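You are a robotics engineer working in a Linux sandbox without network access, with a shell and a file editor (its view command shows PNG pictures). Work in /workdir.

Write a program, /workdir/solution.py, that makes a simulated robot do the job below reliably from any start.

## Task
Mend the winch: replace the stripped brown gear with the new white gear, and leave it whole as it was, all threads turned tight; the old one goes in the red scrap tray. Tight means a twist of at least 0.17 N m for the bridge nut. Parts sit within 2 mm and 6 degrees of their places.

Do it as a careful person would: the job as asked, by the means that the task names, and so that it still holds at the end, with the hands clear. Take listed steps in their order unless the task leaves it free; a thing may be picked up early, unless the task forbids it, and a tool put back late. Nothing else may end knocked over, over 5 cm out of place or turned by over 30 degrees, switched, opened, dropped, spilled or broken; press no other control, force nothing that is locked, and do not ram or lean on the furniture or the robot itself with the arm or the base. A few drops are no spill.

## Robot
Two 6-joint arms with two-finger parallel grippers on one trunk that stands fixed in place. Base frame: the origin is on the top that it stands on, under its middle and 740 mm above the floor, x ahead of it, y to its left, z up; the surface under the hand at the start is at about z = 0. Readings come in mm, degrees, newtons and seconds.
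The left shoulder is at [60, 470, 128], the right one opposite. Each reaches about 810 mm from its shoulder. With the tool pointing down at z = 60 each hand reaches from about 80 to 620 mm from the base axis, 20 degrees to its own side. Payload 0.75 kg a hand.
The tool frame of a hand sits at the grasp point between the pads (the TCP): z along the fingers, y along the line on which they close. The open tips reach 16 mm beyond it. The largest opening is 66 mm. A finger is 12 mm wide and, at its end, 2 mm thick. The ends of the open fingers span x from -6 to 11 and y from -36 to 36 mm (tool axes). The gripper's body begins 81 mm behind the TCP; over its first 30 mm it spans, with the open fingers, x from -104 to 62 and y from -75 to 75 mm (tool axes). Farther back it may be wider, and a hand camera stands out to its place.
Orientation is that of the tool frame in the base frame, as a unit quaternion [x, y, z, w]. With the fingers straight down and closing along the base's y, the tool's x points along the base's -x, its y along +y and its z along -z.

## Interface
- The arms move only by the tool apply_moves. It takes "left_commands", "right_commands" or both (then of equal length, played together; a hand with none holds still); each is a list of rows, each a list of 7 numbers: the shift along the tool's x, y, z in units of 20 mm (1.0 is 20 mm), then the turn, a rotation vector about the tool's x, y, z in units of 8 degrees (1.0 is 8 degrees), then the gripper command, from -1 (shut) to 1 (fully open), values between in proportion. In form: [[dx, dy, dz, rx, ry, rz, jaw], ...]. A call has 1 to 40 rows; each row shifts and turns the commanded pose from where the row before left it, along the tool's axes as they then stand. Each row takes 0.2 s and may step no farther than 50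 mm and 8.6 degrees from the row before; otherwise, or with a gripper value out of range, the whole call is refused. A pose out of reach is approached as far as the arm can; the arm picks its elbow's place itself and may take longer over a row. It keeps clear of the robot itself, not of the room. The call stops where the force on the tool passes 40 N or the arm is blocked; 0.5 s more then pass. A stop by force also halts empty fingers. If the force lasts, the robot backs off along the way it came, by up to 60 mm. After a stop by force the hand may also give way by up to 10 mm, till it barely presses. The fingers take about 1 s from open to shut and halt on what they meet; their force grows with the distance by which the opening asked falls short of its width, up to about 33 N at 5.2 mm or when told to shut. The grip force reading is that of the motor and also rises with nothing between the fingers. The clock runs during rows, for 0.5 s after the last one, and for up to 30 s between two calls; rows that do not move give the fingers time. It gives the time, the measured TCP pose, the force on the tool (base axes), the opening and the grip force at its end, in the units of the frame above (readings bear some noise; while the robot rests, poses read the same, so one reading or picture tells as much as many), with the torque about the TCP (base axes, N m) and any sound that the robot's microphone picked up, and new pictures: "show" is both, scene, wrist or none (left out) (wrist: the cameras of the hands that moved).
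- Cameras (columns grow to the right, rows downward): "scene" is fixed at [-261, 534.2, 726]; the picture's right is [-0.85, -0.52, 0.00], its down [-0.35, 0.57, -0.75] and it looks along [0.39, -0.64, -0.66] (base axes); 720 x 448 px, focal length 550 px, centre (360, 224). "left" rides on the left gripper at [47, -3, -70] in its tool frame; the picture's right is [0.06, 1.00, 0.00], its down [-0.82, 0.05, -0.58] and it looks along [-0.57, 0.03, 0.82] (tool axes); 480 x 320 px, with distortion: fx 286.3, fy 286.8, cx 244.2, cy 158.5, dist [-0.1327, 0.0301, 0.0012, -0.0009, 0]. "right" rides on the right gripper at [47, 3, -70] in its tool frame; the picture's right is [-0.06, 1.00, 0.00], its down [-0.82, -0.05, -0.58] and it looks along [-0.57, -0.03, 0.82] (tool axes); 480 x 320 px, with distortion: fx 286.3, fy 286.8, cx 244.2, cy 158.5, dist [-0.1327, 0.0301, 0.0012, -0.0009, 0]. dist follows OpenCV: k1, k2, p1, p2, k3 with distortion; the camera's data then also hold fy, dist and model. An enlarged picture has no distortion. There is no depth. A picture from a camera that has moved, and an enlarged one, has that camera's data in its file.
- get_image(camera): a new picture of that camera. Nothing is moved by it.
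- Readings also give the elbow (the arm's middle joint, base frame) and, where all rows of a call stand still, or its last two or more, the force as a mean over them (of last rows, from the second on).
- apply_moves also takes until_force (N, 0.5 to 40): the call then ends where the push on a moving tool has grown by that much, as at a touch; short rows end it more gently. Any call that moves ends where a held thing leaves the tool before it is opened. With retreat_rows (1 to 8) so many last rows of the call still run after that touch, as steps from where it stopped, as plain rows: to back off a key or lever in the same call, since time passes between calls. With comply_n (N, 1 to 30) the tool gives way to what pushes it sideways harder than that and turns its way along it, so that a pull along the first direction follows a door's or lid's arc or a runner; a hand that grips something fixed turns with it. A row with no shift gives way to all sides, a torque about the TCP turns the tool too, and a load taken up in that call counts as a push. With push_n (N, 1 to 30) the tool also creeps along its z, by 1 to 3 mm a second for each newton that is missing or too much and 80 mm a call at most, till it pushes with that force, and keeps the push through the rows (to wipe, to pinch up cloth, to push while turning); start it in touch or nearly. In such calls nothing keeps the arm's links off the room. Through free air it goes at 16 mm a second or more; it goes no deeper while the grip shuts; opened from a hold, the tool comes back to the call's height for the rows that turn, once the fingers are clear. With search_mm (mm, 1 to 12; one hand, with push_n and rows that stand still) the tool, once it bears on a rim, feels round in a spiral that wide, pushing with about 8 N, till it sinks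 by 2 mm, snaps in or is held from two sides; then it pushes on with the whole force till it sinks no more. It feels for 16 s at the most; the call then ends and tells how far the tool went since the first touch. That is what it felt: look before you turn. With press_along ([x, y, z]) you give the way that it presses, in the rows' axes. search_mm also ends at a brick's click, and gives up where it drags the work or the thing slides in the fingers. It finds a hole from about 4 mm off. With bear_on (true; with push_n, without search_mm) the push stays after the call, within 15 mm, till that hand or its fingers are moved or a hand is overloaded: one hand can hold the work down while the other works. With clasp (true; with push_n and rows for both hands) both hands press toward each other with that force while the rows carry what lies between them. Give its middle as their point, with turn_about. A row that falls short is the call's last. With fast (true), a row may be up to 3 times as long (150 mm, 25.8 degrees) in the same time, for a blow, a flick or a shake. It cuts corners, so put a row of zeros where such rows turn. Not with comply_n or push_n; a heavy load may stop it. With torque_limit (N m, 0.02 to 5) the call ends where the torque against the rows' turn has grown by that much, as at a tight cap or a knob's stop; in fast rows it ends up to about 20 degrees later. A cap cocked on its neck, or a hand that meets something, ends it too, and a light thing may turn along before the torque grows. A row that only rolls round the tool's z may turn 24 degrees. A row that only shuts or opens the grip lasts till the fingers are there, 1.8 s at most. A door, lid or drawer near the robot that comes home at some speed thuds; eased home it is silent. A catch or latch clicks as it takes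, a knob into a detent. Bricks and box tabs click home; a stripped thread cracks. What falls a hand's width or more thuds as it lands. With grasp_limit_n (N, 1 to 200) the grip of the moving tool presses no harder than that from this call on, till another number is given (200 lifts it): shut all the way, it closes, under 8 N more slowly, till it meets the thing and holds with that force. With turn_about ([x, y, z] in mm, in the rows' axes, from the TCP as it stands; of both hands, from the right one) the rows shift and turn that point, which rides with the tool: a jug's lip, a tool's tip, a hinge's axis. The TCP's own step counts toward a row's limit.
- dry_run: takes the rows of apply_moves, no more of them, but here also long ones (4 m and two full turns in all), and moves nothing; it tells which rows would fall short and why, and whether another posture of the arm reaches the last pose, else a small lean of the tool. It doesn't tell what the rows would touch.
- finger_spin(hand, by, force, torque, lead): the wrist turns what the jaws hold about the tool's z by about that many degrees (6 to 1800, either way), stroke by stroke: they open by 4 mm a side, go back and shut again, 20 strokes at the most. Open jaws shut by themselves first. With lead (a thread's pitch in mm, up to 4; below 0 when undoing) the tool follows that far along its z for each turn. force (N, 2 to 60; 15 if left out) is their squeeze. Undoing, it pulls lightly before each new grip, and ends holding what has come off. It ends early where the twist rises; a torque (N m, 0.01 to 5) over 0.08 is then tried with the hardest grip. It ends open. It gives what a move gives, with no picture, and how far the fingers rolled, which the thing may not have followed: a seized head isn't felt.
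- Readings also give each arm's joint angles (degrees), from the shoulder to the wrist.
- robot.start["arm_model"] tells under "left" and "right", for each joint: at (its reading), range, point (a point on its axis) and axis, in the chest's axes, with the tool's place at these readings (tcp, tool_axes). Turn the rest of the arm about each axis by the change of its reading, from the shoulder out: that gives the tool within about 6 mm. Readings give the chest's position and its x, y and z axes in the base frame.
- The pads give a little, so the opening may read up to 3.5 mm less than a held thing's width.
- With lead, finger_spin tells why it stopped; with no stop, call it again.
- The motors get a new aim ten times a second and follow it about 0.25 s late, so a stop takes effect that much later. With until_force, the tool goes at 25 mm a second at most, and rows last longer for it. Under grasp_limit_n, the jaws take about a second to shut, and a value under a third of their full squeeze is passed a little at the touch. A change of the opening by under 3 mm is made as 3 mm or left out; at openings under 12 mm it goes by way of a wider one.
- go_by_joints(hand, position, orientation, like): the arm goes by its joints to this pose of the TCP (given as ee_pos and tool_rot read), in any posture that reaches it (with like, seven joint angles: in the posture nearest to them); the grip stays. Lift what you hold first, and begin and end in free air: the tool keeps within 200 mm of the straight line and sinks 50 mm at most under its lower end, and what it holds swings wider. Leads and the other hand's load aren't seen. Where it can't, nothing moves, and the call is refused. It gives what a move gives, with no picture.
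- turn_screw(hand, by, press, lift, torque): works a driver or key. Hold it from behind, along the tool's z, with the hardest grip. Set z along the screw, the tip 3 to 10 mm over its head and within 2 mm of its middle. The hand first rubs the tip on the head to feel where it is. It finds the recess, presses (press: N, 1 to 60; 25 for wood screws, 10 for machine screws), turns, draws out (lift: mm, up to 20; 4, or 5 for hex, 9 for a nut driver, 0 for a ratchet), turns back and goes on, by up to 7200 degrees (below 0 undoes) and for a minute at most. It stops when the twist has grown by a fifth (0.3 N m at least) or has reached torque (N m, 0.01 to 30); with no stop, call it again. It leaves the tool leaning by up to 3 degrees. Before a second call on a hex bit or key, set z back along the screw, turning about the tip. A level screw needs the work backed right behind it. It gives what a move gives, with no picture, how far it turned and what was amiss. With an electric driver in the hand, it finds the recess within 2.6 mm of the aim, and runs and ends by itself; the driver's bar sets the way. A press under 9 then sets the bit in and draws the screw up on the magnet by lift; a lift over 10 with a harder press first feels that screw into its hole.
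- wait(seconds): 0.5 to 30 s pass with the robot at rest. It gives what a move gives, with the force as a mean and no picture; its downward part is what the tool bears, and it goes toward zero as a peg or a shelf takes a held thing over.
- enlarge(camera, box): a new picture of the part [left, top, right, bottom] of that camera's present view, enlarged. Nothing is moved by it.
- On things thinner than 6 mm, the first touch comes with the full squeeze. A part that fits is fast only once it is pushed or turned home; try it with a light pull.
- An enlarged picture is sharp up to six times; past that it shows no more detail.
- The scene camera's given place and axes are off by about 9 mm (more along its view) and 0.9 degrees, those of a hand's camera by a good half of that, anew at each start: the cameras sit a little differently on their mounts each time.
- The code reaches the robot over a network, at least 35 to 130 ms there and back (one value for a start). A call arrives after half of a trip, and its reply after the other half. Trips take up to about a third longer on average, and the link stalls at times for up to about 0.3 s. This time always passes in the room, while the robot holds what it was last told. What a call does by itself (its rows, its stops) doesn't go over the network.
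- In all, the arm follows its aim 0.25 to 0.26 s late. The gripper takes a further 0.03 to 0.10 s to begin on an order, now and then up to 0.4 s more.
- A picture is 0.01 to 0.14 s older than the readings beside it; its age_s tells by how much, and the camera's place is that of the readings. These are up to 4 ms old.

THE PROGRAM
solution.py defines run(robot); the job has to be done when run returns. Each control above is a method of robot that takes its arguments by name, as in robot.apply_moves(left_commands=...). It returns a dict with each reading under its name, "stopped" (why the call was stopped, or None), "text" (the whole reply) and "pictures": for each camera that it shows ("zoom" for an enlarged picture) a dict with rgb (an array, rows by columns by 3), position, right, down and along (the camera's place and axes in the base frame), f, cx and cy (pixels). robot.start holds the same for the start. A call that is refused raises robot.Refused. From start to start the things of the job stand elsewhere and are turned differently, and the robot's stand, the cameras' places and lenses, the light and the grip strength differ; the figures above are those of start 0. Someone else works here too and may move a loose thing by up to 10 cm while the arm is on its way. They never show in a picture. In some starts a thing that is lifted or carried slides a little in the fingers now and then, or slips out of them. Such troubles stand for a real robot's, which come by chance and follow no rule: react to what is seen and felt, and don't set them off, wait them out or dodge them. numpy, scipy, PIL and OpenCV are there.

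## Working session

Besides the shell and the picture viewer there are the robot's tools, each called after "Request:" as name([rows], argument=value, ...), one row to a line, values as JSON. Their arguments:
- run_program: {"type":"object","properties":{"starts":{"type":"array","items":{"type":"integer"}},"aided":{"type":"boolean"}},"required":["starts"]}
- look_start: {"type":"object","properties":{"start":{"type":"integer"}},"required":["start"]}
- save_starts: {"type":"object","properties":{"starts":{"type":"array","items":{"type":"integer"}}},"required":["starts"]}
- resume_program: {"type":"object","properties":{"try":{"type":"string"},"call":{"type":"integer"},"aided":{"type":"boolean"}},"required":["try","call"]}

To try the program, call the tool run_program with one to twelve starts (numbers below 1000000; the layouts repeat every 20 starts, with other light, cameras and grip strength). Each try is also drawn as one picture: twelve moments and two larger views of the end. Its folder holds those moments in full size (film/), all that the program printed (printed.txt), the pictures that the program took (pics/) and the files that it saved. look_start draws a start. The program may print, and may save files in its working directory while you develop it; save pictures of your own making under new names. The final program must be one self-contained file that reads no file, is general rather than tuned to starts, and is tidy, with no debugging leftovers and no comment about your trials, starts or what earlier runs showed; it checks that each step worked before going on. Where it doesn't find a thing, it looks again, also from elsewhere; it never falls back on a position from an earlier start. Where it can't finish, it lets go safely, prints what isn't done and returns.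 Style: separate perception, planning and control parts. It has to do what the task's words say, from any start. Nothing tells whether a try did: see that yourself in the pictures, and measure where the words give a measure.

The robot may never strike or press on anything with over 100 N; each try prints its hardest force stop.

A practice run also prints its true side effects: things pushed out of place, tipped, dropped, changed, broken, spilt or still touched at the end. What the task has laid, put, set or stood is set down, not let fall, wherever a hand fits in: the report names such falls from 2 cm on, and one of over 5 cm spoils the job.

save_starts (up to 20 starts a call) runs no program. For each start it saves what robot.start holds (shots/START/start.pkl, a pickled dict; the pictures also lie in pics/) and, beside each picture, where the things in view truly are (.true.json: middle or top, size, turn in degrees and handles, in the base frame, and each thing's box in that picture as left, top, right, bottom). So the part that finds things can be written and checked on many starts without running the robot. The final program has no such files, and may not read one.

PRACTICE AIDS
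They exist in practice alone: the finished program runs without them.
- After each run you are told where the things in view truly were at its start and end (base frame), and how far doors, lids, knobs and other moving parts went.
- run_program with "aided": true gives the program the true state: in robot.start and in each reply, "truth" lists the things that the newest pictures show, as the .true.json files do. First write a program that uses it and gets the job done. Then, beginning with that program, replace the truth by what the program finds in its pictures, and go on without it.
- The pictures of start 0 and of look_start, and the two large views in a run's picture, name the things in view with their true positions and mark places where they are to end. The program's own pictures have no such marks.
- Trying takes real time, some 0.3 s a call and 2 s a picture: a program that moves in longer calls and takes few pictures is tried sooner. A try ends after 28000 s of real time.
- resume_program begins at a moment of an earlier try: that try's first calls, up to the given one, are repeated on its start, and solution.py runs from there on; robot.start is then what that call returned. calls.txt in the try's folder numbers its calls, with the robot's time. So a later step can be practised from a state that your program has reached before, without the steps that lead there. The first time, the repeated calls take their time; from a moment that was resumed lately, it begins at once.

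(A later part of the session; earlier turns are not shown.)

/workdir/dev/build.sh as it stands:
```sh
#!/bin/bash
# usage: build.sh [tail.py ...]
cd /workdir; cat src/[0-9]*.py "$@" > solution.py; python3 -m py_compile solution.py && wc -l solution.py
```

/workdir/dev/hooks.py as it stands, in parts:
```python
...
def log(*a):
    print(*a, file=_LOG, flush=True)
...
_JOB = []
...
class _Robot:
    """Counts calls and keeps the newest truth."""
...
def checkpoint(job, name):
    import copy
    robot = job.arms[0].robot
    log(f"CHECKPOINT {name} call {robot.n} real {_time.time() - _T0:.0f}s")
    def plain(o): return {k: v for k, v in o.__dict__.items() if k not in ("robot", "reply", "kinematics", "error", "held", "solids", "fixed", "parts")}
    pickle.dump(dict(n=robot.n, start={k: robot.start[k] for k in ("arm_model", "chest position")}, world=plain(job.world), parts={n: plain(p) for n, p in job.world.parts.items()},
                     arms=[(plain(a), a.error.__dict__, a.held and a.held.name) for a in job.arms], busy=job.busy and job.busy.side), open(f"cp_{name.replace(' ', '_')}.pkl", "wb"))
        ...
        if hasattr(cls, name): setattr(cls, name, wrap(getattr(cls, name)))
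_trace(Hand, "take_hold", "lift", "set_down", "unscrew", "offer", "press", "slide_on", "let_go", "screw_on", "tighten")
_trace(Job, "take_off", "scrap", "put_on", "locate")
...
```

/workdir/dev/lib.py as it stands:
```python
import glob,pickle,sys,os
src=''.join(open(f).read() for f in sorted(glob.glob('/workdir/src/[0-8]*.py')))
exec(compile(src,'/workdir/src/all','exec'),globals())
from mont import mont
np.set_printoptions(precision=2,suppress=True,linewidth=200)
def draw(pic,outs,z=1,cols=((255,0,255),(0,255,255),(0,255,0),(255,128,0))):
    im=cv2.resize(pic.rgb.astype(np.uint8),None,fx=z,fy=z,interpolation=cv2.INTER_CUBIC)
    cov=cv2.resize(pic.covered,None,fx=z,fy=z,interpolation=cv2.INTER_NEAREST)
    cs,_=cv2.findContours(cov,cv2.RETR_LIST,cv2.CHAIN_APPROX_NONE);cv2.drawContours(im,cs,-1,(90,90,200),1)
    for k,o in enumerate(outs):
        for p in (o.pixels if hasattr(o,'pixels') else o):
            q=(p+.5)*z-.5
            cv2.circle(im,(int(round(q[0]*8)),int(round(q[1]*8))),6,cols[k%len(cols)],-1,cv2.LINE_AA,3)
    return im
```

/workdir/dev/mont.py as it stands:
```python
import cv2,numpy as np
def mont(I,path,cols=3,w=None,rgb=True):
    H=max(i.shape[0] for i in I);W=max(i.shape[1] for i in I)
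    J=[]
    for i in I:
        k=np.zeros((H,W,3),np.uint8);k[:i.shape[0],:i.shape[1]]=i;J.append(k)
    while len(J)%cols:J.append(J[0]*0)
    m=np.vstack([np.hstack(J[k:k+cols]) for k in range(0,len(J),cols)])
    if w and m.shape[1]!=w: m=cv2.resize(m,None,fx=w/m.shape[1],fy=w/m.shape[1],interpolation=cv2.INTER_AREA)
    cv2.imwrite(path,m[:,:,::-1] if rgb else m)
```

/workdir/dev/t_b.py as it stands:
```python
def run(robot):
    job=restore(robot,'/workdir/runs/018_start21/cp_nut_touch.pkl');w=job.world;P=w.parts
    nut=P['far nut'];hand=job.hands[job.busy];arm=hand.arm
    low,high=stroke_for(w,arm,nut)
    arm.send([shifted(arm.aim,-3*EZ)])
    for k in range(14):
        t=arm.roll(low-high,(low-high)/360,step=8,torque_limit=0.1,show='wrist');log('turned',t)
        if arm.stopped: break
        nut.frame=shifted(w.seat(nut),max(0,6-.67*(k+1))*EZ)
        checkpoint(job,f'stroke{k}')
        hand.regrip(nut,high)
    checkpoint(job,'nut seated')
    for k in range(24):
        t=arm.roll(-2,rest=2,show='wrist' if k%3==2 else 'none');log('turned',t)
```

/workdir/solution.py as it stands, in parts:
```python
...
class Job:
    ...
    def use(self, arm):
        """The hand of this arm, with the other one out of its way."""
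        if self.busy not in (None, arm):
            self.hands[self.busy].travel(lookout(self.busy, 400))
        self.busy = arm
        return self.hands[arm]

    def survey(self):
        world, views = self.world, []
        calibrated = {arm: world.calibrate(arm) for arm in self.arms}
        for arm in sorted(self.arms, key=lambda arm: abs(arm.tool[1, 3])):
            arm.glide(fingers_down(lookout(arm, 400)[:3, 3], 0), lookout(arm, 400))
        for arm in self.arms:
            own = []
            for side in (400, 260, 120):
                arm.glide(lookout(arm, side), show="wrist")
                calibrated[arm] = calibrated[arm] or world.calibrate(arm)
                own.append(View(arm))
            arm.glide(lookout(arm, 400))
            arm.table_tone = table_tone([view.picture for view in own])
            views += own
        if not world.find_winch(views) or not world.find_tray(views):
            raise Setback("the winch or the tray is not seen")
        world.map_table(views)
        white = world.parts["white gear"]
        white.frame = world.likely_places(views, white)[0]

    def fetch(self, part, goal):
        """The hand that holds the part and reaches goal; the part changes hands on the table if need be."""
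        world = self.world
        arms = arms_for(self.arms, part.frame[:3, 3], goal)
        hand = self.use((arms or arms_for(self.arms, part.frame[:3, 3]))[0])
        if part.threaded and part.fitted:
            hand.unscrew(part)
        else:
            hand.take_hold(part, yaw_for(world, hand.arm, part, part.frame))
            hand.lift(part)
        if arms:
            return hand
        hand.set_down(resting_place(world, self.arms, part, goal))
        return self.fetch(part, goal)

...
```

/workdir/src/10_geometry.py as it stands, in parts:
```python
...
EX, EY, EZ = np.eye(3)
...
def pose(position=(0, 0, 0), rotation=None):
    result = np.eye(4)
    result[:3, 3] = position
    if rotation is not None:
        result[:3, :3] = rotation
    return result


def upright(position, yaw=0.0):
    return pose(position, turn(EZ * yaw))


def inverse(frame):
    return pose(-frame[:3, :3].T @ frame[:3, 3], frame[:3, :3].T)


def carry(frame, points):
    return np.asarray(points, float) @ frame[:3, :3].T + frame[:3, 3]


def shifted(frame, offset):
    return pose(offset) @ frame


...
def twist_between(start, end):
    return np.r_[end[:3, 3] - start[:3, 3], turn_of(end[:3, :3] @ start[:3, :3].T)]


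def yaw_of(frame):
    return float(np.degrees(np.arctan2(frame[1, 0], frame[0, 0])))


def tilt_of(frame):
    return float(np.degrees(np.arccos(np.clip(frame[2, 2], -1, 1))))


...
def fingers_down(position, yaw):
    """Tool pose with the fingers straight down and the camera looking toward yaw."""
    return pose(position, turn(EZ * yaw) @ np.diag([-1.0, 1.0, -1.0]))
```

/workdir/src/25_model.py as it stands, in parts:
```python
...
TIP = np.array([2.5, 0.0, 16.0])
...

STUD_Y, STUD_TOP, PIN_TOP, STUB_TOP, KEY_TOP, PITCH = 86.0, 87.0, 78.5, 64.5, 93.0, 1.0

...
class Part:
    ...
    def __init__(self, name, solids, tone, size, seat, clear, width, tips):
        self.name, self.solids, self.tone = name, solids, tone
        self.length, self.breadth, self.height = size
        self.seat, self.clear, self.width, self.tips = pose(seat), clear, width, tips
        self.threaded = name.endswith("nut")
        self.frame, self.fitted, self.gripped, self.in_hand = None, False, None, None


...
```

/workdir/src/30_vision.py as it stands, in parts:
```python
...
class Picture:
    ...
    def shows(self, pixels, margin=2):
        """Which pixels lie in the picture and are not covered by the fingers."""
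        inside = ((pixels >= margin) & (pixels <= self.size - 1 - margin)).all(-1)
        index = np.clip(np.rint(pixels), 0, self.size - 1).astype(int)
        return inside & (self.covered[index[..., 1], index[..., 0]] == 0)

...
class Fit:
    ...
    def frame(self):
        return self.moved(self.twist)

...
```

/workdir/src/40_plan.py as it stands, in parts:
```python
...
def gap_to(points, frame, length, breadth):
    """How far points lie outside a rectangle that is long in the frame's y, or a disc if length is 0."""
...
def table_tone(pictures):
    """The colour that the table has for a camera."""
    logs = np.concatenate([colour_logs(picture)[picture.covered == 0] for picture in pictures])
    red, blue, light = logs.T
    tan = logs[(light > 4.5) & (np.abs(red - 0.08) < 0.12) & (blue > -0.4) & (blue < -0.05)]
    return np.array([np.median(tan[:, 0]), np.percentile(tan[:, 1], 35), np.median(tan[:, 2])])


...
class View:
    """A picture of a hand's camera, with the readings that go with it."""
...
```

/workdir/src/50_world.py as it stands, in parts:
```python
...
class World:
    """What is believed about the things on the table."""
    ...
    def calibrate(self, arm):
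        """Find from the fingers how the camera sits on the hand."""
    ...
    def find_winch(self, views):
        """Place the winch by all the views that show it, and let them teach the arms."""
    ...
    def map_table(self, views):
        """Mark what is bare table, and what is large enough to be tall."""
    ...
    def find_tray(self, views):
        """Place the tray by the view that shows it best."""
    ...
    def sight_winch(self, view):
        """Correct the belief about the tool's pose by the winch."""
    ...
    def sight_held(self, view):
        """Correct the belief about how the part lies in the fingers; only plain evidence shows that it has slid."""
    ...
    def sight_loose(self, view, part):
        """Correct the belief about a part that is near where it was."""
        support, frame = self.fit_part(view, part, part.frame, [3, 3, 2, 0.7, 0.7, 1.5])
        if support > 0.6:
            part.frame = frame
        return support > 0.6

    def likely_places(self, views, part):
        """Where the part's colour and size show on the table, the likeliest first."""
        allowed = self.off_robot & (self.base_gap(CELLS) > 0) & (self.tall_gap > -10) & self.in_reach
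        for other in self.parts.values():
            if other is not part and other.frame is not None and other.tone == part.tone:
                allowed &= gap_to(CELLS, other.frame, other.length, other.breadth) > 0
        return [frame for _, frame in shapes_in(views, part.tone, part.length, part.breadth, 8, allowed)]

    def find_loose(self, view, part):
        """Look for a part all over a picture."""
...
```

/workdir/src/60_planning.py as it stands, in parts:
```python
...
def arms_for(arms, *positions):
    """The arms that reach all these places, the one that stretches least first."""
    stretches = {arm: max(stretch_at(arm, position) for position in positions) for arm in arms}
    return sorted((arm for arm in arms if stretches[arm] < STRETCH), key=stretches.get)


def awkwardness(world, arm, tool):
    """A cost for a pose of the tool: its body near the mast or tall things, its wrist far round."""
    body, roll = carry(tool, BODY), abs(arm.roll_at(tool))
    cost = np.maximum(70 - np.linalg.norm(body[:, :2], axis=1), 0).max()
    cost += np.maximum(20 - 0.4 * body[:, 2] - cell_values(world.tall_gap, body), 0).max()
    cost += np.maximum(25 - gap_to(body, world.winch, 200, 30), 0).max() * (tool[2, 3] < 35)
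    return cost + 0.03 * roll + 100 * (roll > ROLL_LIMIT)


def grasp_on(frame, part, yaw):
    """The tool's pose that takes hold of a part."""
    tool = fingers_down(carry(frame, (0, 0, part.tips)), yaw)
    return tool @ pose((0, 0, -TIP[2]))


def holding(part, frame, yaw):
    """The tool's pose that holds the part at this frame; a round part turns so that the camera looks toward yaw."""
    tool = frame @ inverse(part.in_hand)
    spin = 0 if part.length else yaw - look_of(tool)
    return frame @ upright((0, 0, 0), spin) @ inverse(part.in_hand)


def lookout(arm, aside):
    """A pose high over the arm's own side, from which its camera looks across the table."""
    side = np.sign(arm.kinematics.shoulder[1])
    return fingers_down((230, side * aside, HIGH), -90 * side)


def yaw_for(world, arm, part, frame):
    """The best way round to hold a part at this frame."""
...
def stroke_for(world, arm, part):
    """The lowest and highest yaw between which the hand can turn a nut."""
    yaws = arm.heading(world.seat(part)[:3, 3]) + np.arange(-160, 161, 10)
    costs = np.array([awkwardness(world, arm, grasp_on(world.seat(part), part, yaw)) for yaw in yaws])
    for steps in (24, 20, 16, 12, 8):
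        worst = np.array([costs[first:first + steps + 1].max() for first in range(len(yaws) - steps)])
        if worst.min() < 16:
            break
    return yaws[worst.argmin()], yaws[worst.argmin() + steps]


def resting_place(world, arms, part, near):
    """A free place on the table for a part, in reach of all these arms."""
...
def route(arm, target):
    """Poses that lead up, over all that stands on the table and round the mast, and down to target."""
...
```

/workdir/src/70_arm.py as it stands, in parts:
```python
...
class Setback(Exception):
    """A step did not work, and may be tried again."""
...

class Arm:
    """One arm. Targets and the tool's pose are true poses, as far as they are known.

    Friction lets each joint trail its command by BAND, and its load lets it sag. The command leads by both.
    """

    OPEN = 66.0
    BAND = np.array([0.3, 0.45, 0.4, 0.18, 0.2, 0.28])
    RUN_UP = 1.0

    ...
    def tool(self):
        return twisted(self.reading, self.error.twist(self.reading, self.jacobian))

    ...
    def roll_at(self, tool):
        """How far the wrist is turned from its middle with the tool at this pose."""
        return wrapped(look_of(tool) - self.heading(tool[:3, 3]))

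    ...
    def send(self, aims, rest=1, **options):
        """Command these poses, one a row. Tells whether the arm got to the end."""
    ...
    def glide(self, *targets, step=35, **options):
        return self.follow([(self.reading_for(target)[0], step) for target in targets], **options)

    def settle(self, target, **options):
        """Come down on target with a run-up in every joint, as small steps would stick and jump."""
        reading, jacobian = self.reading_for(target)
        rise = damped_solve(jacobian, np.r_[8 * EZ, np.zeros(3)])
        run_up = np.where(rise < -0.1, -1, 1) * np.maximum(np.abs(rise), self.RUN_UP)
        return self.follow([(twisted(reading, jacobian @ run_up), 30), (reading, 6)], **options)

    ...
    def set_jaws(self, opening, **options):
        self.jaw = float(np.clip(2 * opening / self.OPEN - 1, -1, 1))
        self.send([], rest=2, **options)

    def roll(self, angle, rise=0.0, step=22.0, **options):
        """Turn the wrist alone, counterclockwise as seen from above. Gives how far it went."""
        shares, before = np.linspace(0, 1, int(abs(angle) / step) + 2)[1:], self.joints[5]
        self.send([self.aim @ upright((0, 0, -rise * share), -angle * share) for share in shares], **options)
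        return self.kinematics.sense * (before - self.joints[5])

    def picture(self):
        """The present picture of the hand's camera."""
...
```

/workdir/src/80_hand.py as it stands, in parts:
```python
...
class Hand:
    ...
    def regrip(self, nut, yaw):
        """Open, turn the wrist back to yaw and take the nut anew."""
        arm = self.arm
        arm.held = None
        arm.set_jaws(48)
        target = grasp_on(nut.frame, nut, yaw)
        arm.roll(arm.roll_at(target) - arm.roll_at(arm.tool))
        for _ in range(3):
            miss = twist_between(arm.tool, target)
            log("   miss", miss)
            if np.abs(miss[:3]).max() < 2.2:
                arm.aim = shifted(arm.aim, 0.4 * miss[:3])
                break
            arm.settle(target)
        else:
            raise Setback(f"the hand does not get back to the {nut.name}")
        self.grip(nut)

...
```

```bash
cd /workdir; sed 's/ sd \[.*//' runs/019_start21/log.txt | cut -c1-170 | tail -32
```

```text
  [690] r tool [ 190.2 -184.1  104.6] tilt [-1.2 -0.5] yaw -54.6 lag [ 2.3 -2.9  3.7 -0.4  0.1  0.3] F [ 1.6  1.1 -1.6] M [ 0.1  -0.13 -0.01] w 48.2 0.0 
  [693] r tool [ 191.4 -186.1  104.5] tilt [-1.3  0.1] yaw -174.7 lag [ 2.1 -3.7  3.7 -0.6  0.2  0. ] F [-0.2  1.1 -1.7] M [ 0.12 -0.07 -0.16] w 48.2 0.0 
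   miss [ 0.1  1.9 -1.   1.3 -0.1 -0.1]
  [694] r tool [ 191.8 -184.   104.6] tilt [-0.9 -0.3] yaw -174.6 lag [ 2.5 -2.3  4.2 -0.2 -0.1  0. ] F [ 2.2  2.  -0.1] M [-0.05  0.02  0.11] w 23.2 32.6 
      TRUTH bridge nut1 [185.0, -186.0, 89.0] -98.0 0
  [703] r tool [ 190.9 -182.9  104.3] tilt [-1.  -0.8] yaw -53.9 lag [ 2.9 -2.4  4.5 -0.2 -0.1  0.9] F [3.4 6.6 0.5] M [-0.18 -0.05  0.19] w 23.2 33.3 
turned -239.1
CHECKPOINT stroke6 call 296 real 134s
  [705] r tool [ 190.2 -183.   104.3] tilt [-1.  -0.5] yaw -54.0 lag [ 2.2 -2.5  4.5 -0.2  0.1  0.8] F [ 2.5  5.3 -0.7] M [ 0.07 -0.12  0.13] w 48.2 0.1 
  [708] r tool [ 191.8 -185.4  104.1] tilt [-1. -0.] yaw -175.2 lag [ 2.4 -3.7  4.4 -0.3  0.1 -0.1] F [ 0.  -0.5 -0.6] M [ 0.11 -0.08 -0.15] w 48.2 0.1 
   miss [-0.3  1.2 -1.3  1.   0.   0.5]
  [709] r tool [ 191.8 -184.2  104.4] tilt [-0.9 -0.3] yaw -174.8 lag [ 2.6 -3.   5.2 -0.2 -0.1  0.4] F [-2.3 -1.7  0. ] M [ 0.3  -0.11 -0.05] w 23.2 33.0 
      TRUTH bridge nut1 [185.0, -186.0, 88.0] 21.0 0
  [719] r tool [ 190.8 -183.1  104. ] tilt [-1.  -0.8] yaw -54.7 lag [ 2.9 -3.1  5.3 -0.2 -0.1  0.5] F [ 0.7 -0.7  0.3] M [ 0.4  -0.21  0.15] w 23.2 32.5 
turned -239.7
CHECKPOINT stroke7 call 300 real 150s
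  [720] r tool [ 189.7 -183.8  104.2] tilt [-1.2 -0.5] yaw -54.7 lag [ 1.8 -3.8  5.5 -0.4  0.1  0.5] F [ 0.2  1.5 -1.6] M [ 0.08 -0.11 -0.05] w 48.2 0.2 
  [724] r tool [ 191.4 -185.2  104.2] tilt [-1.2 -0. ] yaw -174.7 lag [ 2.1 -4.   5.6 -0.5  0.1  0.1] F [2.1 4.6 0.3] M [-0.14 -0.02 -0.09] w 48.2 0.1 
   miss [ 0.2  1.  -2.1  1.2  0.  -0.1]
  [725] r tool [ 191.8 -184.   104.1] tilt [-1.  -0.1] yaw -174.4 lag [ 2.5 -3.2  6.4 -0.3 -0.   0.4] F [1.2 3.7 0.5] M [-0.36 -0.04 -0.01] w 23.2 32.7 
      TRUTH bridge nut1 [185.0, -186.0, 88.0] 141.0 0
  [737] r tool [ 190.9 -183.   103.9] tilt [-1.1 -0.7] yaw -54.2 lag [ 3.  -3.3  6.7 -0.3 -0.1  0.6] F [ 0.4  0.4 -0.9] M [ 0.35 -0.15  0.21] w 23.2 33.7 
turned -239.39999999999998
CHECKPOINT stroke8 call 304 real 168s
  [738] r tool [ 190.  -183.8  104. ] tilt [-1.2 -0.4] yaw -54.3 lag [ 2.1 -4.1  6.8 -0.4  0.2  0.5] F [ 1.7  2.4 -1.8] M [ 0.09 -0.09  0.14] w 48.2 0.1 
  [741] r tool [ 191.9 -185.8  104.1] tilt [-1.4  0.1] yaw -175.0 lag [ 2.6 -4.9  7.  -0.7  0.2 -0.1] F [ 1.2  0.5 -2.5] M [ 0.   -0.09 -0.1 ] w 48.2 0.1 
   miss [-0.4  1.6 -2.6  1.4 -0.1  0.3]
  [742] r tool [ 191.4 -187.6  111.4] tilt [-1.5 -0.1] yaw -174.5 lag [ 0.8 -2.5 12.1  0.2 -0.1  0.2] F [-0.4  0.5  3.7] M [-0.06  0.15 -0.16] w 48.2 0.1 
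   miss [ 0.2  3.3 -9.9  1.5  0.1 -0.3]
  [744] r tool [ 189.7 -188.9  103.4] tilt [-1.5  0.5] yaw -174.4 lag [ 0.9 -2.  11.3  0.2 -0.1  0.5] F [-0.8  1.4  2.9] M [-0.11  0.09 -0.14] w 48.2 0.1 
   miss [ 1.8  4.7 -1.9  1.5 -0.5 -0.3]
  [746] r tool [ 191.5 -186.1  102.2] tilt [-0.5  0.2] yaw -174.9 lag [ 1.8 -1.7 11.4  0.4 -0.2  0.3] F [-1.1  2.3  4.4] M [-0.08  0.14 -0.13] w 48.2 0.1 
```

```bash
cd /workdir; python3 - <<'EOF'
def sub(p,a,b):
    s=open(p).read();assert a in s,(p,a);open(p,'w').write(s.replace(a,b))
sub('src/80_hand.py','''                arm.aim = shifted(arm.aim, 0.4 * miss[:3])
''','''                arm.send([shifted(arm.aim, 0.3 * miss[:3])], rest=0)
''')
EOF
dev/build.sh dev/hooks.py dev/t_b.py
```

```text
1480 solution.py
```

Request:
resume_program(try="018_start21", call=270, aided=true)

```text
start 21: the program ran to its end; ended at 773 s after 71 calls; force stops 0; side effects: winch nut1 is still touched; picture: runs/020_start21/film.png
truly, at the start (base frame, mm): white gear middle [150.0, -312.0, 20.0], turned -54.0 degrees; green gear middle [185.0, -100.0, 56.0], turned -90.0 degrees; red gear middle [185.0, -140.0, 72.0], turned -90.0 degrees; bearing bridge middle [185.0, -100.0, 76.0], turned -90.0 degrees; winch drum middle [185.0, -140.0, 92.0], turned -90.0 degrees; bridge nut middle [185.0, -14.0, 87.0], turned -90.0 degrees; bridge nut middle [185.0, -186.0, 87.0], turned -90.0 degrees; stripped brown gear middle [185.0, -60.0, 51.0], turned -90.0 degrees; scrap tray top [360.0, 175.0, 4.0], turned -55.0 degrees; leaflet middle [453.0, -182.0, 133.0], turned -80.0 degrees; red scrap tray middle [360.0, 175.0, 14.0], turned -55.0 degrees
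truly, at the end (base frame, mm): white gear middle [185.0, -60.0, 51.0], turned 38.0 degrees; green gear middle [185.0, -100.0, 56.0], turned -83.0 degrees; red gear middle [185.0, -140.0, 72.0], turned -93.0 degrees; bearing bridge middle [185.0, -100.0, 76.0], turned -90.0 degrees; winch drum middle [64.0, -234.0, 11.0], turned -92.0 degrees; bridge nut middle [61.0, -138.0, 8.0], turned 178.0 degrees; bridge nut middle [185.0, -186.0, 88.0], turned 115.0 degrees; stripped brown gear middle [360.0, 172.0, 24.0], turned 32.0 degrees; scrap tray top [360.0, 175.0, 4.0], turned -55.0 degrees; leaflet middle [453.0, -182.0, 133.0], turned -80.0 degrees; red scrap tray middle [360.0, 175.0, 14.0], turned -55.0 degrees
```

```bash
cd /workdir; sed 's/ sd \[.*//' runs/020_start21/log.txt | awk '/stroke7/{f=1} f' | sed 's/tilt \[[^]]*\] //' | cut -c1-330
```

```text
CHECKPOINT stroke7 call 307 real 132s
  [724] r tool [ 190.5 -183.6  103.6] yaw -54.5 lag [ 2.2 -1.6  4.6 -0.4  0.1  0. ] F [ 2.2  1.2 -1.4] M [ 0.1  -0.15  0.14] w 48.2 0.0 
  [727] r tool [ 191.7 -184.6  103.6] yaw -174.5 lag [ 2.  -1.4  4.7 -0.5 -0.  -0.1] F [-0.2  0.3 -1.7] M [-0.05 -0.05 -0.07] w 48.2 0.0 
   miss [-0.1  0.4 -1.5  1.2  0.1 -0.2]
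  [727] r tool [ 191.8 -184.3  103.6] yaw -174.4 lag [ 2.1 -1.2  5.2 -0.5 -0.   0. ] F [ 0.  -0.2  0.4] M [-0.12  0.06 -0.1 ] w 48.2 0.1 
  [729] r tool [ 191.6 -184.2  103.7] yaw -174.3 lag [ 1.9 -1.1  5.3 -0.3 -0.   0.1] F [ 0.9 -1.5 -0.7] M [-0.04  0.13  0.05] w 23.2 33.2 
      TRUTH bridge nut1 [185.0, -186.0, 88.0] 142.0 0
  [738] r tool [ 191.1 -183.2  103.1] yaw -54.0 lag [ 2.8 -1.3  5.2 -0.4 -0.1  0.6] F [ 1.  -2.1 -0.2] M [0.06 0.06 0.23] w 23.2 33.1 
turned -239.39999999999998
CHECKPOINT stroke8 call 312 real 149s
  [739] r tool [ 190.2 -183.5  103.6] yaw -54.3 lag [ 1.9 -1.6  5.7 -0.5  0.   0.2] F [ 0.9 -2.6 -1.4] M [ 0.06 -0.15  0.19] w 48.2 0.1 
  [742] r tool [ 191.7 -184.7  103.5] yaw -174.9 lag [ 2.  -1.6  5.7 -0.5 -0.  -0.3] F [ 0.6  0.4 -1.8] M [ 0.09 -0.12 -0.1 ] w 48.2 0.1 
   miss [-0.1  0.5 -2.   1.1  0.1  0.2]
  [743] r tool [ 191.4 -184.7  103.5] yaw -174.8 lag [ 1.8 -1.7  6.4 -0.5  0.1 -0.2] F [-0.3 -1.3  0.5] M [-0.11 -0.05 -0.05] w 48.2 0.0 
  [744] r tool [ 190.6 -184.2  103.4] yaw -174.3 lag [ 1.  -1.2  6.3 -0.6 -0.   0.2] F [-2.8 -2.4  0.2] M [ 0.11 -0.17 -0.14] w 23.2 32.9 
      TRUTH bridge nut1 [185.0, -186.0, 88.0] 132.0 0
  [745] r tool [ 190.5 -184.1  103.5] yaw 176.5 lag [   1.    -0.9    6.9   -4.5   -3.3 -128.8] F [-1.2 -0.4 -0.6] M [ 0.2  -0.07 -0.33] w 23.2 32.6 stopped in row 3 (right hand): the torque grew by the amount asked; the commanded pose is now the measured one stopped in row 3 (right hand): the torque grew by the amount asked; th
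turned -9.0
CHECKPOINT nut seated call 317 real 155s
  [746] r tool [ 190.4 -184.1  103.5] yaw 175.8 lag [ 0.   0.   0.   0.1 -0.1  1.3] F [1.8 1.4 0.6] M [0.03 0.19 0.35] w 23.2 33.1 
turned -0.7999999999999972
      TRUTH bridge nut1 [185.0, -186.0, 88.0] 130.0 0
  [748] r tool [ 190.4 -184.1  103.5] yaw 174.0 lag [ 0.   0.   0.  -0.  -0.1  1.5] F [0.6 0.7 0.8] M [-0.07  0.2   0.38] w 23.2 33.1 
turned -2.0
      TRUTH bridge nut1 [185.0, -186.0, 88.0] 128.0 0
  [749] r tool [ 190.4 -184.1  103.5] yaw 172.5 lag [ 0.   0.   0.   0.  -0.1  2. ] F [ 1.4 -0.3  0.7] M [-0.07  0.04  0.46] w 23.2 33.3 
turned -1.5999999999999943
      TRUTH bridge nut1 [185.0, -186.0, 88.0] 127.0 0
  [750] r tool [ 190.4 -184.   103.5] yaw 170.4 lag [ 0.   0.1  0.   0.  -0.2  1.9] F [1.5 0.5 0.4] M [-0.18  0.03  0.51] w 23.2 33.1 
turned -1.9000000000000057
      TRUTH bridge nut1 [185.0, -186.0, 88.0] 125.0 0
  [751] r tool [ 190.4 -184.1  103.5] yaw 168.7 lag [ 0.   0.1  0.   0.1 -0.2  2.2] F [ 0.3 -1.1  0.6] M [ 0.23 -0.15  0.51] w 23.2 32.6 
turned -1.7000000000000028
      TRUTH bridge nut1 [185.0, -186.0, 88.0] 123.0 0
  [752] r tool [ 190.4 -184.   103.5] yaw 166.5 lag [ 0.   0.2  0.   0.1 -0.1  2. ] F [3.4 3.3 1.2] M [-0.15  0.05  0.52] w 23.4 32.8 
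turned -2.299999999999997
      TRUTH bridge nut1 [185.0, -186.0, 88.0] 122.0 0
  [754] r tool [ 190.4 -184.   103.4] yaw 164.7 lag [ 0.1  0.2 -0.2  0.1 -0.1  2.2] F [ 2.   3.9 -0.2] M [-0.21  0.11  0.51] w 23.4 33.0 
turned -1.7999999999999972
      TRUTH bridge nut1 [185.0, -186.0, 88.0] 120.0 0
  [755] r tool [ 190.3 -184.1  103.4] yaw 162.5 lag [ 0.   0.2 -0.2  0.2 -0.1  2. ] F [1.2 0.6 0.2] M [-0.16  0.16  0.51] w 23.4 33.2 
turned -2.0999999999999943
      TRUTH bridge nut1 [185.0, -186.0, 88.0] 119.0 0
  [756] r tool [ 190.3 -184.   103.3] yaw 160.6 lag [ 0.   0.3 -0.3  0.  -0.3  2.1] F [3.8 2.7 0.7] M [-0.17  0.11  0.54] w 23.4 32.9 
turned -2.1000000000000085
      TRUTH bridge nut1 [185.0, -186.0, 88.0] 118.0 0
  [757] r tool [ 190.3 -183.9  103.3] yaw 158.6 lag [ 0.   0.4 -0.3  0.1 -0.2  2.2] F [2.8 2.4 0.1] M [ 0.09 -0.05  0.58] w 23.6 33.2 
turned -2.0
      TRUTH bridge nut1 [185.0, -186.0, 88.0] 117.0 0
  [758] r tool [ 190.2 -183.8  103.3] yaw 156.7 lag [-0.1  0.5 -0.3  0.1 -0.2  2.2] F [2.1 3.3 0.2] M [-0.13  0.    0.57] w 23.6 33.0 
turned -1.7999999999999972
  [759] r tool [ 189.9 -183.7  103.3] yaw 154.3 lag [-0.4  0.7 -0.3  0.2 -0.2  1.8] F [-0.9 -2.3  0.9] M [ 0.33 -0.07  0.46] w 23.8 33.3 
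turned -2.299999999999997
  [760] r tool [ 189.5 -183.4  103.7] yaw 152.7 lag [-0.7  1.   0.1  0.3 -0.2  2.2] F [-0.5 -2.4 -0.4] M [ 0.31 -0.07  0.48] w 23.8 32.6 
turned -1.7000000000000028
      TRUTH bridge nut1 [185.0, -186.0, 88.0] 116.0 0
  [762] r tool [ 189.3 -183.2  103.7] yaw 150.6 lag [-0.9  1.2  0.1  0.2 -0.2  2.1] F [-2.6 -4.6  0.6] M [ 0.44 -0.19  0.45] w 23.8 33.6 
turned -2.299999999999997
  [763] r tool [ 189.1 -183.   103.8] yaw 148.7 lag [-1.1  1.5  0.2  0.2 -0.2  2.2] F [-1.2 -3.3  0.1] M [ 0.34 -0.21  0.51] w 23.8 33.3 
turned -1.9000000000000057
  [764] r tool [ 188.6 -182.6  103.6] yaw 146.3 lag [-1.6  1.9  0.   0.3 -0.1  1.8] F [-0.5  0.9  0.4] M [ 0.21 -0.17  0.43] w 23.8 32.8 
turned -2.200000000000003
  [765] r tool [ 188.7 -182.6  103.6] yaw 144.4 lag [-1.4  1.9  0.   0.3 -0.1  1.9] F [0.2 1.  0. ] M [0.22 0.01 0.34] w 23.8 32.6 
turned -2.0999999999999943
  [766] r tool [ 188.6 -182.5  103.6] yaw 142.8 lag [-1.5  2.1  0.   0.3 -0.1  2.4] F [-0.8 -0.7  0. ] M [ 0.15 -0.11  0.45] w 23.8 33.0 
turned -1.5999999999999943
      TRUTH bridge nut1 [185.0, -186.0, 88.0] 115.0 0
  [767] r tool [ 189.  -182.6  103.7] yaw 140.2 lag [-1.1  2.   0.   0.2 -0.3  1.7] F [0.2 1.1 0.2] M [0.22 0.03 0.31] w 23.8 33.0 
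turned -2.700000000000003
  [768] r tool [ 189.  -182.5  103.7] yaw 138.4 lag [-1.1  2.1  0.   0.3 -0.2  1.9] F [-0.3  1.3 -0.5] M [ 0.13 -0.09  0.38] w 23.6 33.4 
turned -1.7000000000000028
  [770] r tool [ 189.  -182.4  103.8] yaw 136.4 lag [-1.1  2.2  0.1  0.3 -0.3  1.9] F [-0.7  1.4 -0.1] M [ 0.07 -0.04  0.34] w 23.4 32.9 
turned -1.9000000000000057
  [771] r tool [ 189.3 -182.5  103.8] yaw 134.3 lag [-0.7  2.2  0.1  0.4 -0.1  1.9] F [-0.6 -0.3 -0.1] M [ 0.14 -0.07  0.33] w 23.4 32.8 
turned -2.0
  [772] r tool [ 189.4 -182.5  103.8] yaw 132.6 lag [-0.6  2.2  0.1  0.4 -0.2  2.1] F [ 1.2  4.4 -0.1] M [-0.01 -0.11  0.41] w 23.2 33.3 
turned -1.7999999999999972
  [773] r tool [ 189.5 -182.4  103.9] yaw 130.7 lag [-0.5  2.3  0.2  0.4 -0.2  2.3] F [0.8 4.2 0. ] M [ 0.   -0.15  0.49] w 23.2 33.4 
turned -1.8999999999999915
```

```bash
cd /workdir; cat > src/80_hand.py <<'EOF'


# ============================================================================
# Control: what a hand does with a part
# ============================================================================

class Hand:
    """An arm that works by what its camera shows."""

    TIGHT = 0.28

    def __init__(self, arm, world):
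        self.arm, self.world = arm, world
        self.wrist_friction = []

    def travel(self, target, **options):
        if not self.arm.glide(*route(self.arm, target), **options):
            raise Setback(f"the {self.arm.side} arm did not get through")

    def look(self, part=None):
        """Correct the beliefs by a new picture. Tells whether it showed the part, or else the winch."""
        view = View(self.arm)
        held = not self.arm.held or self.world.sight_held(view)
        winch = self.world.sight_winch(view)
        if part is None:
            return held and winch
        if part.fitted:
            return winch
        return self.world.sight_loose(view, part) or self.world.find_loose(view, part)

    def line_up(self, target, tolerance, part=None):
        """Bring the tool to target(), which may change with what is seen."""
        arm = self.arm
        point, length = (arm.held.in_hand[:3, 3], arm.held.length) if arm.held else (TIP, 0)
        for attempt in range(10):
            arm.settle(target(), show="wrist")
            if not self.look(part):
                raise Unseen(part or arm.held)
            offset = carry(target(), point) - carry(arm.tool, point)
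            turning = twist_between(arm.tool, target())[3:]
            miss = np.linalg.norm(offset[:2]) + np.radians(abs(turning[2])) * 0.35 * length
            log("   lineup", offset, turning)
            if max(miss, 0.6 * np.linalg.norm(turning[:2])) < tolerance * (1 + 0.15 * attempt):
                return
        raise Setback("the hand does not come to rest on its mark")

    def foot(self):
        """The frame of the part that is held."""
        return self.arm.tool @ self.arm.held.in_hand

    def take_hold(self, part, yaw):
        arm = self.arm
        arm.set_jaws(part.width + 22)

        def hover():
            return shifted(grasp_on(part.frame, part, yaw), (part.height - part.tips + 8) * EZ)

        self.travel(shifted(hover(), 25 * EZ), show="wrist")
        if not self.look(part):
            raise Unseen(part)
        self.line_up(hover, 1.2, part)
        target = shifted(grasp_on(part.frame, part, yaw), 0.7 * EZ)
        arm.glide(target, step=4, until_force=10, free=False)
        if arm.tool[2, 3] > target[2, 3] + 4:
            raise Setback(f"the fingers meet something at the {part.name}")
        log("   miss", twist_between(arm.tool, target))
        for _ in range(2):
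            if abs(arm.tool[2, 3] - target[2, 3]) > 1.5:
                arm.settle(target)
        self.grip(part)

    def grip(self, part):
        self.arm.set_jaws(0)
        if not -4.5 < self.arm.opening - part.width < 1.5:
            raise Setback(f"the fingers did not close on the {part.name}")
        part.in_hand = inverse(self.arm.tool) @ part.frame
        part.in_hand[1, 3] = 0
        part.gripped = part.in_hand

    def lift(self, part):
        """Draw the part that is gripped straight up, off its pins."""
        arm = self.arm
        rise = max(part.clear - part.frame[2, 3], 0) * part.fitted + 12
        arm.held, part.fitted = part, False
        if not arm.glide(shifted(arm.tool, rise * EZ), step=4, free=False, show="wrist"):
            raise Setback(f"the {part.name} does not come up")
        self.look()

    def let_go(self):
        arm, part = self.arm, self.arm.held
        part.frame, arm.held = self.foot(), None
        self.draw_back(part)

    def draw_back(self, part):
        self.arm.set_jaws(part.width + 20)
        self.arm.glide(shifted(self.arm.tool, (part.height - part.tips + 14) * EZ), step=6, free=False, show="wrist")

    def set_down(self, place):
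        arm, part = self.arm, self.arm.held
        yaw = yaw_for(self.world, arm, part, place)
        self.travel(holding(part, shifted(place, 40 * EZ), yaw), show="wrist")
        self.look()
        arm.glide(holding(part, shifted(place, 14 * EZ), yaw), step=5)
        arm.glide(holding(part, shifted(place, -14 * EZ), yaw), step=2, until_force=5, free=False)
        log("   touch", self.foot()[2, 3] - place[2, 3])
        if abs(self.foot()[2, 3] - place[2, 3]) > 8:
            raise Setback(f"the {part.name} does not come to stand where it should")
        self.let_go()
        part.frame = upright(part.frame[:3, 3], yaw_of(part.frame))
        if not self.look(part):
            raise Unseen(part)

    def gap(self):
        """How high the part that is held is over its seat."""
        return self.foot()[2, 3] - self.arm.held.seat[2, 3]

    def offer(self, yaw):
        """Line the part that is held up over its pins, and lower it until it meets something."""
        arm, part, seat = self.arm, self.arm.held, self.world.seat(self.arm.held)
        over = shifted(seat, (part.clear + 4 - part.seat[2, 3]) * EZ)
        self.travel(holding(part, shifted(over, 12 * EZ), yaw), show="wrist")
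        self.look()
        self.line_up(lambda: holding(part, over, yaw), 0.5)
        self.press(holding(part, seat, yaw), 5)

    def press(self, seated, force):
        self.arm.glide(shifted(seated, -6 * EZ), step=2.5, until_force=force, free=False, show="wrist")
        self.look()
        log("   gap", round(self.gap(), 1), (self.foot()[:3, 3] - self.world.seat(self.arm.held)[:3, 3])[:2], round(tilt_of(self.foot()), 1))

    def work_home(self):
        """Turn the part to and fro under a light push until teeth, flats or holes meet."""
        arm, part = self.arm, self.arm.held
        for swing in part.swing * np.array([1, -2, 3, -4, 4, -4]):
            if self.gap() < 1.5 or (self.foot()[2, 3] > part.clear - 3 and part.name != "drum"):
                break
            arm.send([shifted(arm.aim, -4 * EZ)], rest=0)
            arm.roll(swing, -2, step=min(3, part.swing / 2), torque_limit=0.12)
            self.press(shifted(arm.tool, -self.gap() * EZ), 10)
        return self.gap() < 1.5

    def slide_on(self):
        part = self.arm.held
        self.offer(yaw_for(self.world, self.arm, part, self.world.seat(part)))
        if not self.work_home():
            raise Setback(f"the {part.name} does not go home")
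        self.let_go()
        part.frame, part.fitted = self.world.seat(part), True
        self.look()

    def comes_up(self):
        """Pull gently on what is gripped, and tell whether it follows."""
        arm = self.arm
        aim, height = arm.aim, arm.reading[2, 3]
        arm.send([shifted(aim, rise * EZ) for rise in (5, 10, 14)])
        if arm.reading[2, 3] - height > 3:
            return True
        arm.send([aim])
        return False

    def regrip(self, nut, yaw):
        """Open, turn the wrist back to yaw and take the nut anew."""
        arm, target = self.arm, grasp_on(nut.frame, nut, yaw)
        arm.set_jaws(48)
        arm.roll(arm.roll_at(target) - arm.roll_at(arm.tool))
        self.wrist_friction.append(abs(arm.moment[2]))
        for _ in range(4):
            miss = twist_between(arm.tool, target)[:3]
            log("   miss", miss)
            if np.abs(miss).max() < 2.2:
                arm.send([shifted(arm.aim, 0.3 * miss)], rest=0)
                return self.grip(nut)
            arm.settle(target)
        raise Setback(f"the hand does not get back to the {nut.name}")

    def spin(self, nut, angle, **options):
        """Turn the nut that is gripped, following its thread. Gives how far it went."""
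        turned = self.arm.roll(angle, angle / 360 * PITCH, **options)
        nut.frame = shifted(nut.frame, turned / 360 * PITCH * EZ)
        return turned

    def unscrew(self, nut):
        low, high = stroke_for(self.world, self.arm, nut)
        self.take_hold(nut, low)
        while nut.frame[2, 3] < STUD_TOP + 4:
            self.spin(nut, high - low)
            if nut.frame[2, 3] > THREAD_TOP - 1 and self.comes_up():
                return self.lift(nut)
            self.regrip(nut, low)
        raise Setback(f"the {nut.name} does not come off")

    def start_nut(self):
        """Set the nut that is held on its stud and turn it until the thread holds it."""
        arm, nut = self.arm, self.arm.held
        low, high = stroke_for(self.world, arm, nut)
        self.offer(high)
        nut.frame = shifted(self.world.seat(nut), (THREAD_TOP - nut.seat[2, 3]) * EZ)
        arm.send([shifted(arm.aim, -3 * EZ)])
        self.spin(nut, low - high, step=10, torque_limit=0.12)
        if self.comes_up():
            raise Setback(f"the {nut.name} does not take its thread")
        arm.held, nut.fitted = None, True
        self.run_down(nut)

    def run_down(self, nut):
        arm = self.arm
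        low, high = stroke_for(self.world, arm, nut)
        while nut.frame[2, 3] > nut.seat[2, 3] - 3:
            self.regrip(nut, high)
            near = nut.frame[2, 3] < nut.seat[2, 3] + 1.7
            self.spin(nut, low - high, step=8 if near else 22, torque_limit=0.1)
            if arm.stopped:
                if arm.roll_at(arm.tool) < -120:
                    self.regrip(nut, high)
                if self.tighten(nut):
                    log("   tight at", nut.frame[2, 3])
                    nut.frame = self.world.seat(nut)
                    self.draw_back(nut)
                    return self.look()
        raise Setback(f"the {nut.name} does not get tight")

    def tighten(self, nut):
        """Turn on in small steps. Tells whether the twist, less the wrist's friction, got high enough."""
        friction, twists = np.median(self.wrist_friction), [0.0]
        for step in range(20):
            self.spin(nut, -2, rest=3)
            twists.append(self.arm.moment[2] - friction)
            log("   twist", twists[-1], friction)
            if np.mean(twists[-2:]) > self.TIGHT:
                return True
            if step > 3 and max(twists) < 0.1:
                break
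        return False
EOF
cat > src/90_job.py <<'EOF'


# ============================================================================
# The job
# ============================================================================

class Job:
    def __init__(self, robot):
        self.arms = [Arm(robot, side) for side in ("left", "right")]
        self.world = World([arm.kinematics.shoulder for arm in self.arms])
        self.hands = {arm: Hand(arm, self.world) for arm in self.arms}
        self.busy = None

    def use(self, arm):
        """The hand of this arm, with the other one out of its way."""
        if self.busy not in (None, arm):
            self.hands[self.busy].travel(lookout(self.busy, 400))
        self.busy = arm
        return self.hands[arm]

    def survey(self):
        world, views = self.world, []
        calibrated = {arm: world.calibrate(arm) for arm in self.arms}
        for arm in sorted(self.arms, key=lambda arm: abs(arm.tool[1, 3])):
            arm.glide(fingers_down(lookout(arm, 400)[:3, 3], 0), lookout(arm, 400))
        for arm in self.arms:
            own = []
            for side in (400, 260, 120):
                arm.glide(lookout(arm, side), show="wrist")
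                calibrated[arm] = calibrated[arm] or world.calibrate(arm)
                own.append(View(arm))
            arm.glide(lookout(arm, 400))
            arm.table_tone = table_tone([view.picture for view in own])
            views += own
        if not world.find_winch(views) or not world.find_tray(views):
            raise Setback("the winch or the tray is not seen")
        world.map_table(views)
        white = world.parts["white gear"]
        white.frame = world.likely_places(views, white)[0]

    def fetch(self, part, goal):
        """The hand that holds the part and reaches goal; the part changes hands on the table if need be."""
        world = self.world
        if self.busy is None or self.busy.held is not part:
            arms = arms_for(self.arms, part.frame[:3, 3], goal) or arms_for(self.arms, part.frame[:3, 3])
            hand = self.use(arms[0])
            if part.threaded and part.fitted:
                hand.unscrew(part)
            else:
                hand.take_hold(part, yaw_for(world, hand.arm, part, part.frame))
                hand.lift(part)
        if arms_for([self.busy], goal):
            return self.hands[self.busy]
        self.hands[self.busy].set_down(resting_place(world, self.arms, part, goal))
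        return self.fetch(part, goal)

    def take_off(self, part):
        seat = self.world.seat(part)[:3, 3]
        hand = self.fetch(part, seat)
        hand.set_down(resting_place(self.world, [hand.arm], part, seat))

    def scrap(self, part):
        hand = self.fetch(part, self.world.tray[:3, 3])
        hand.set_down(shifted(self.world.tray, 4 * EZ))

    def put_on(self, part):
        hand = self.fetch(part, self.world.seat(part)[:3, 3])
        if part.threaded:
            hand.start_nut()
        else:
            hand.slide_on()
EOF
python3 - <<'EOF'
def sub(p,a,b):
    s=open(p).read();assert a in s,(p,a);open(p,'w').write(s.replace(a,b))
sub('src/25_model.py',"STUD_Y, STUD_TOP, PIN_TOP, STUB_TOP, KEY_TOP, PITCH = 86.0, 87.0, 78.5, 64.5, 93.0, 1.0","STUD_Y, STUD_TOP, THREAD_TOP, PITCH = 86.0, 87.0, 86.0, 1.0\nPIN_TOP, STUB_TOP, KEY_TOP = 78.5, 64.5, 93.0")
sub('src/25_model.py','''        self.threaded = name.endswith("nut")
''','''        self.threaded = name.endswith("nut")
        self.swing = {"bridge": 0.8, "drum": 18.0}.get(name, 6.0)
''')
sub('src/70_arm.py','''class Arm:
''','''class Unseen(Setback):
    """A part is not seen where it should be."""

    def __init__(self, part):
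        super().__init__(f"the {part.name} is not seen where it should be")


class Arm:
''')
sub('src/60_planning.py','''    cost = np.maximum(70 - np.linalg.norm(body[:, :2], axis=1), 0).max()
''','''    cost = 2 * max(40 - gap_to(np.zeros(2), tool @ pose((-21, 0, -81)), 150, 166), 0)
''')
sub('src/60_planning.py','if worst.min() < 16:','if worst.min() < 6:')
sub('dev/hooks.py','"take_hold", "lift", "set_down", "unscrew", "offer", "press", "slide_on", "let_go", "screw_on", "tighten"','"take_hold", "lift", "set_down", "unscrew", "offer", "slide_on", "start_nut", "run_down", "tighten"')
EOF
cat > dev/t_a.py <<'EOF'
def run(robot):
    robot=_Robot(robot);job=Job(robot);_JOB.append(job);P=job.world.parts
    job.survey();checkpoint(job,'survey')
    steps=[(job.take_off,n) for n in ('drum','far nut','near nut','bridge','red gear','green gear')]+[(job.scrap,'brown gear')]+[(job.put_on,n) for n in ('white gear','green gear','red gear','bridge','near nut','far nut','drum')]
    for f,n in steps:
        for k in range(4):
            try:
                f(P[n]);break
            except Setback as e:
                print(n,'SETBACK',e);log('SETBACK',e);a=job.busy
                checkpoint(job,f'setback{robot.n}')
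                if a.held is None or isinstance(e,Slipped) or k==3:
                    a.held=None;robot.get_image(camera=a.side);robot.wait(seconds=2);robot.get_image(camera='scene');return
        checkpoint(job,f.__name__+' '+n)
    job.hands[job.busy].travel(lookout(job.busy,400));print('done')
EOF
dev/build.sh dev/hooks.py dev/t_a.py; python3 dev/sv1.py | grep drum
```

```text
1545 solution.pyTraceback (most recent call last):
  File "/workdir/dev/sv1.py", line 17, in <module>
    ok=w.find_winch(V);tr=w.find_tray(V);w.map_table(V);g=w.likely_places(V,w.parts['white gear'])
                          ~~~~~~~~~~~^^^
  File "/workdir/src/all", line 714, in find_tray
NameError: name 'log' is not defined
```

```bash
cd /workdir; echo 'def log(*a):pass' >> dev/lib.py; python3 dev/sv1.py | grep drum
```

```text
    drum:r441 far n:r403[240.] near :l493[160.] bridg:r476 red g:r441 green:r476 13s
    drum:r418 far n:r383[240.] near :r523[240.] bridg:r450 red g:r418 green:r450 brown:r483 13s
    drum:r461 far n:r428[240.] near :r559[240.] bridg:r490 red g:r461 green:r490 brown:r522 13s
    drum:r524 far n:r492[240.] near :l563[240.] bridg:r554 red g:r524 green:r554 brown:r585 13s
    drum:r411 far n:r374[240.] near :r520[200.] bridg:r445 red g:r411 green:r445 13s
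    drum:r437 far n:r404[240.] near :r539[240.] bridg:r468 red g:r437 green:r468 brown:r501 13s
    drum:r462 far n:r425[240.] near :l501[240.] bridg:r495 red g:r462 green:r495 14s
    drum:r461 far n:r429[240.] near :r560[240.] bridg:r491 red g:r461 green:r491 brown:r523 13s
```

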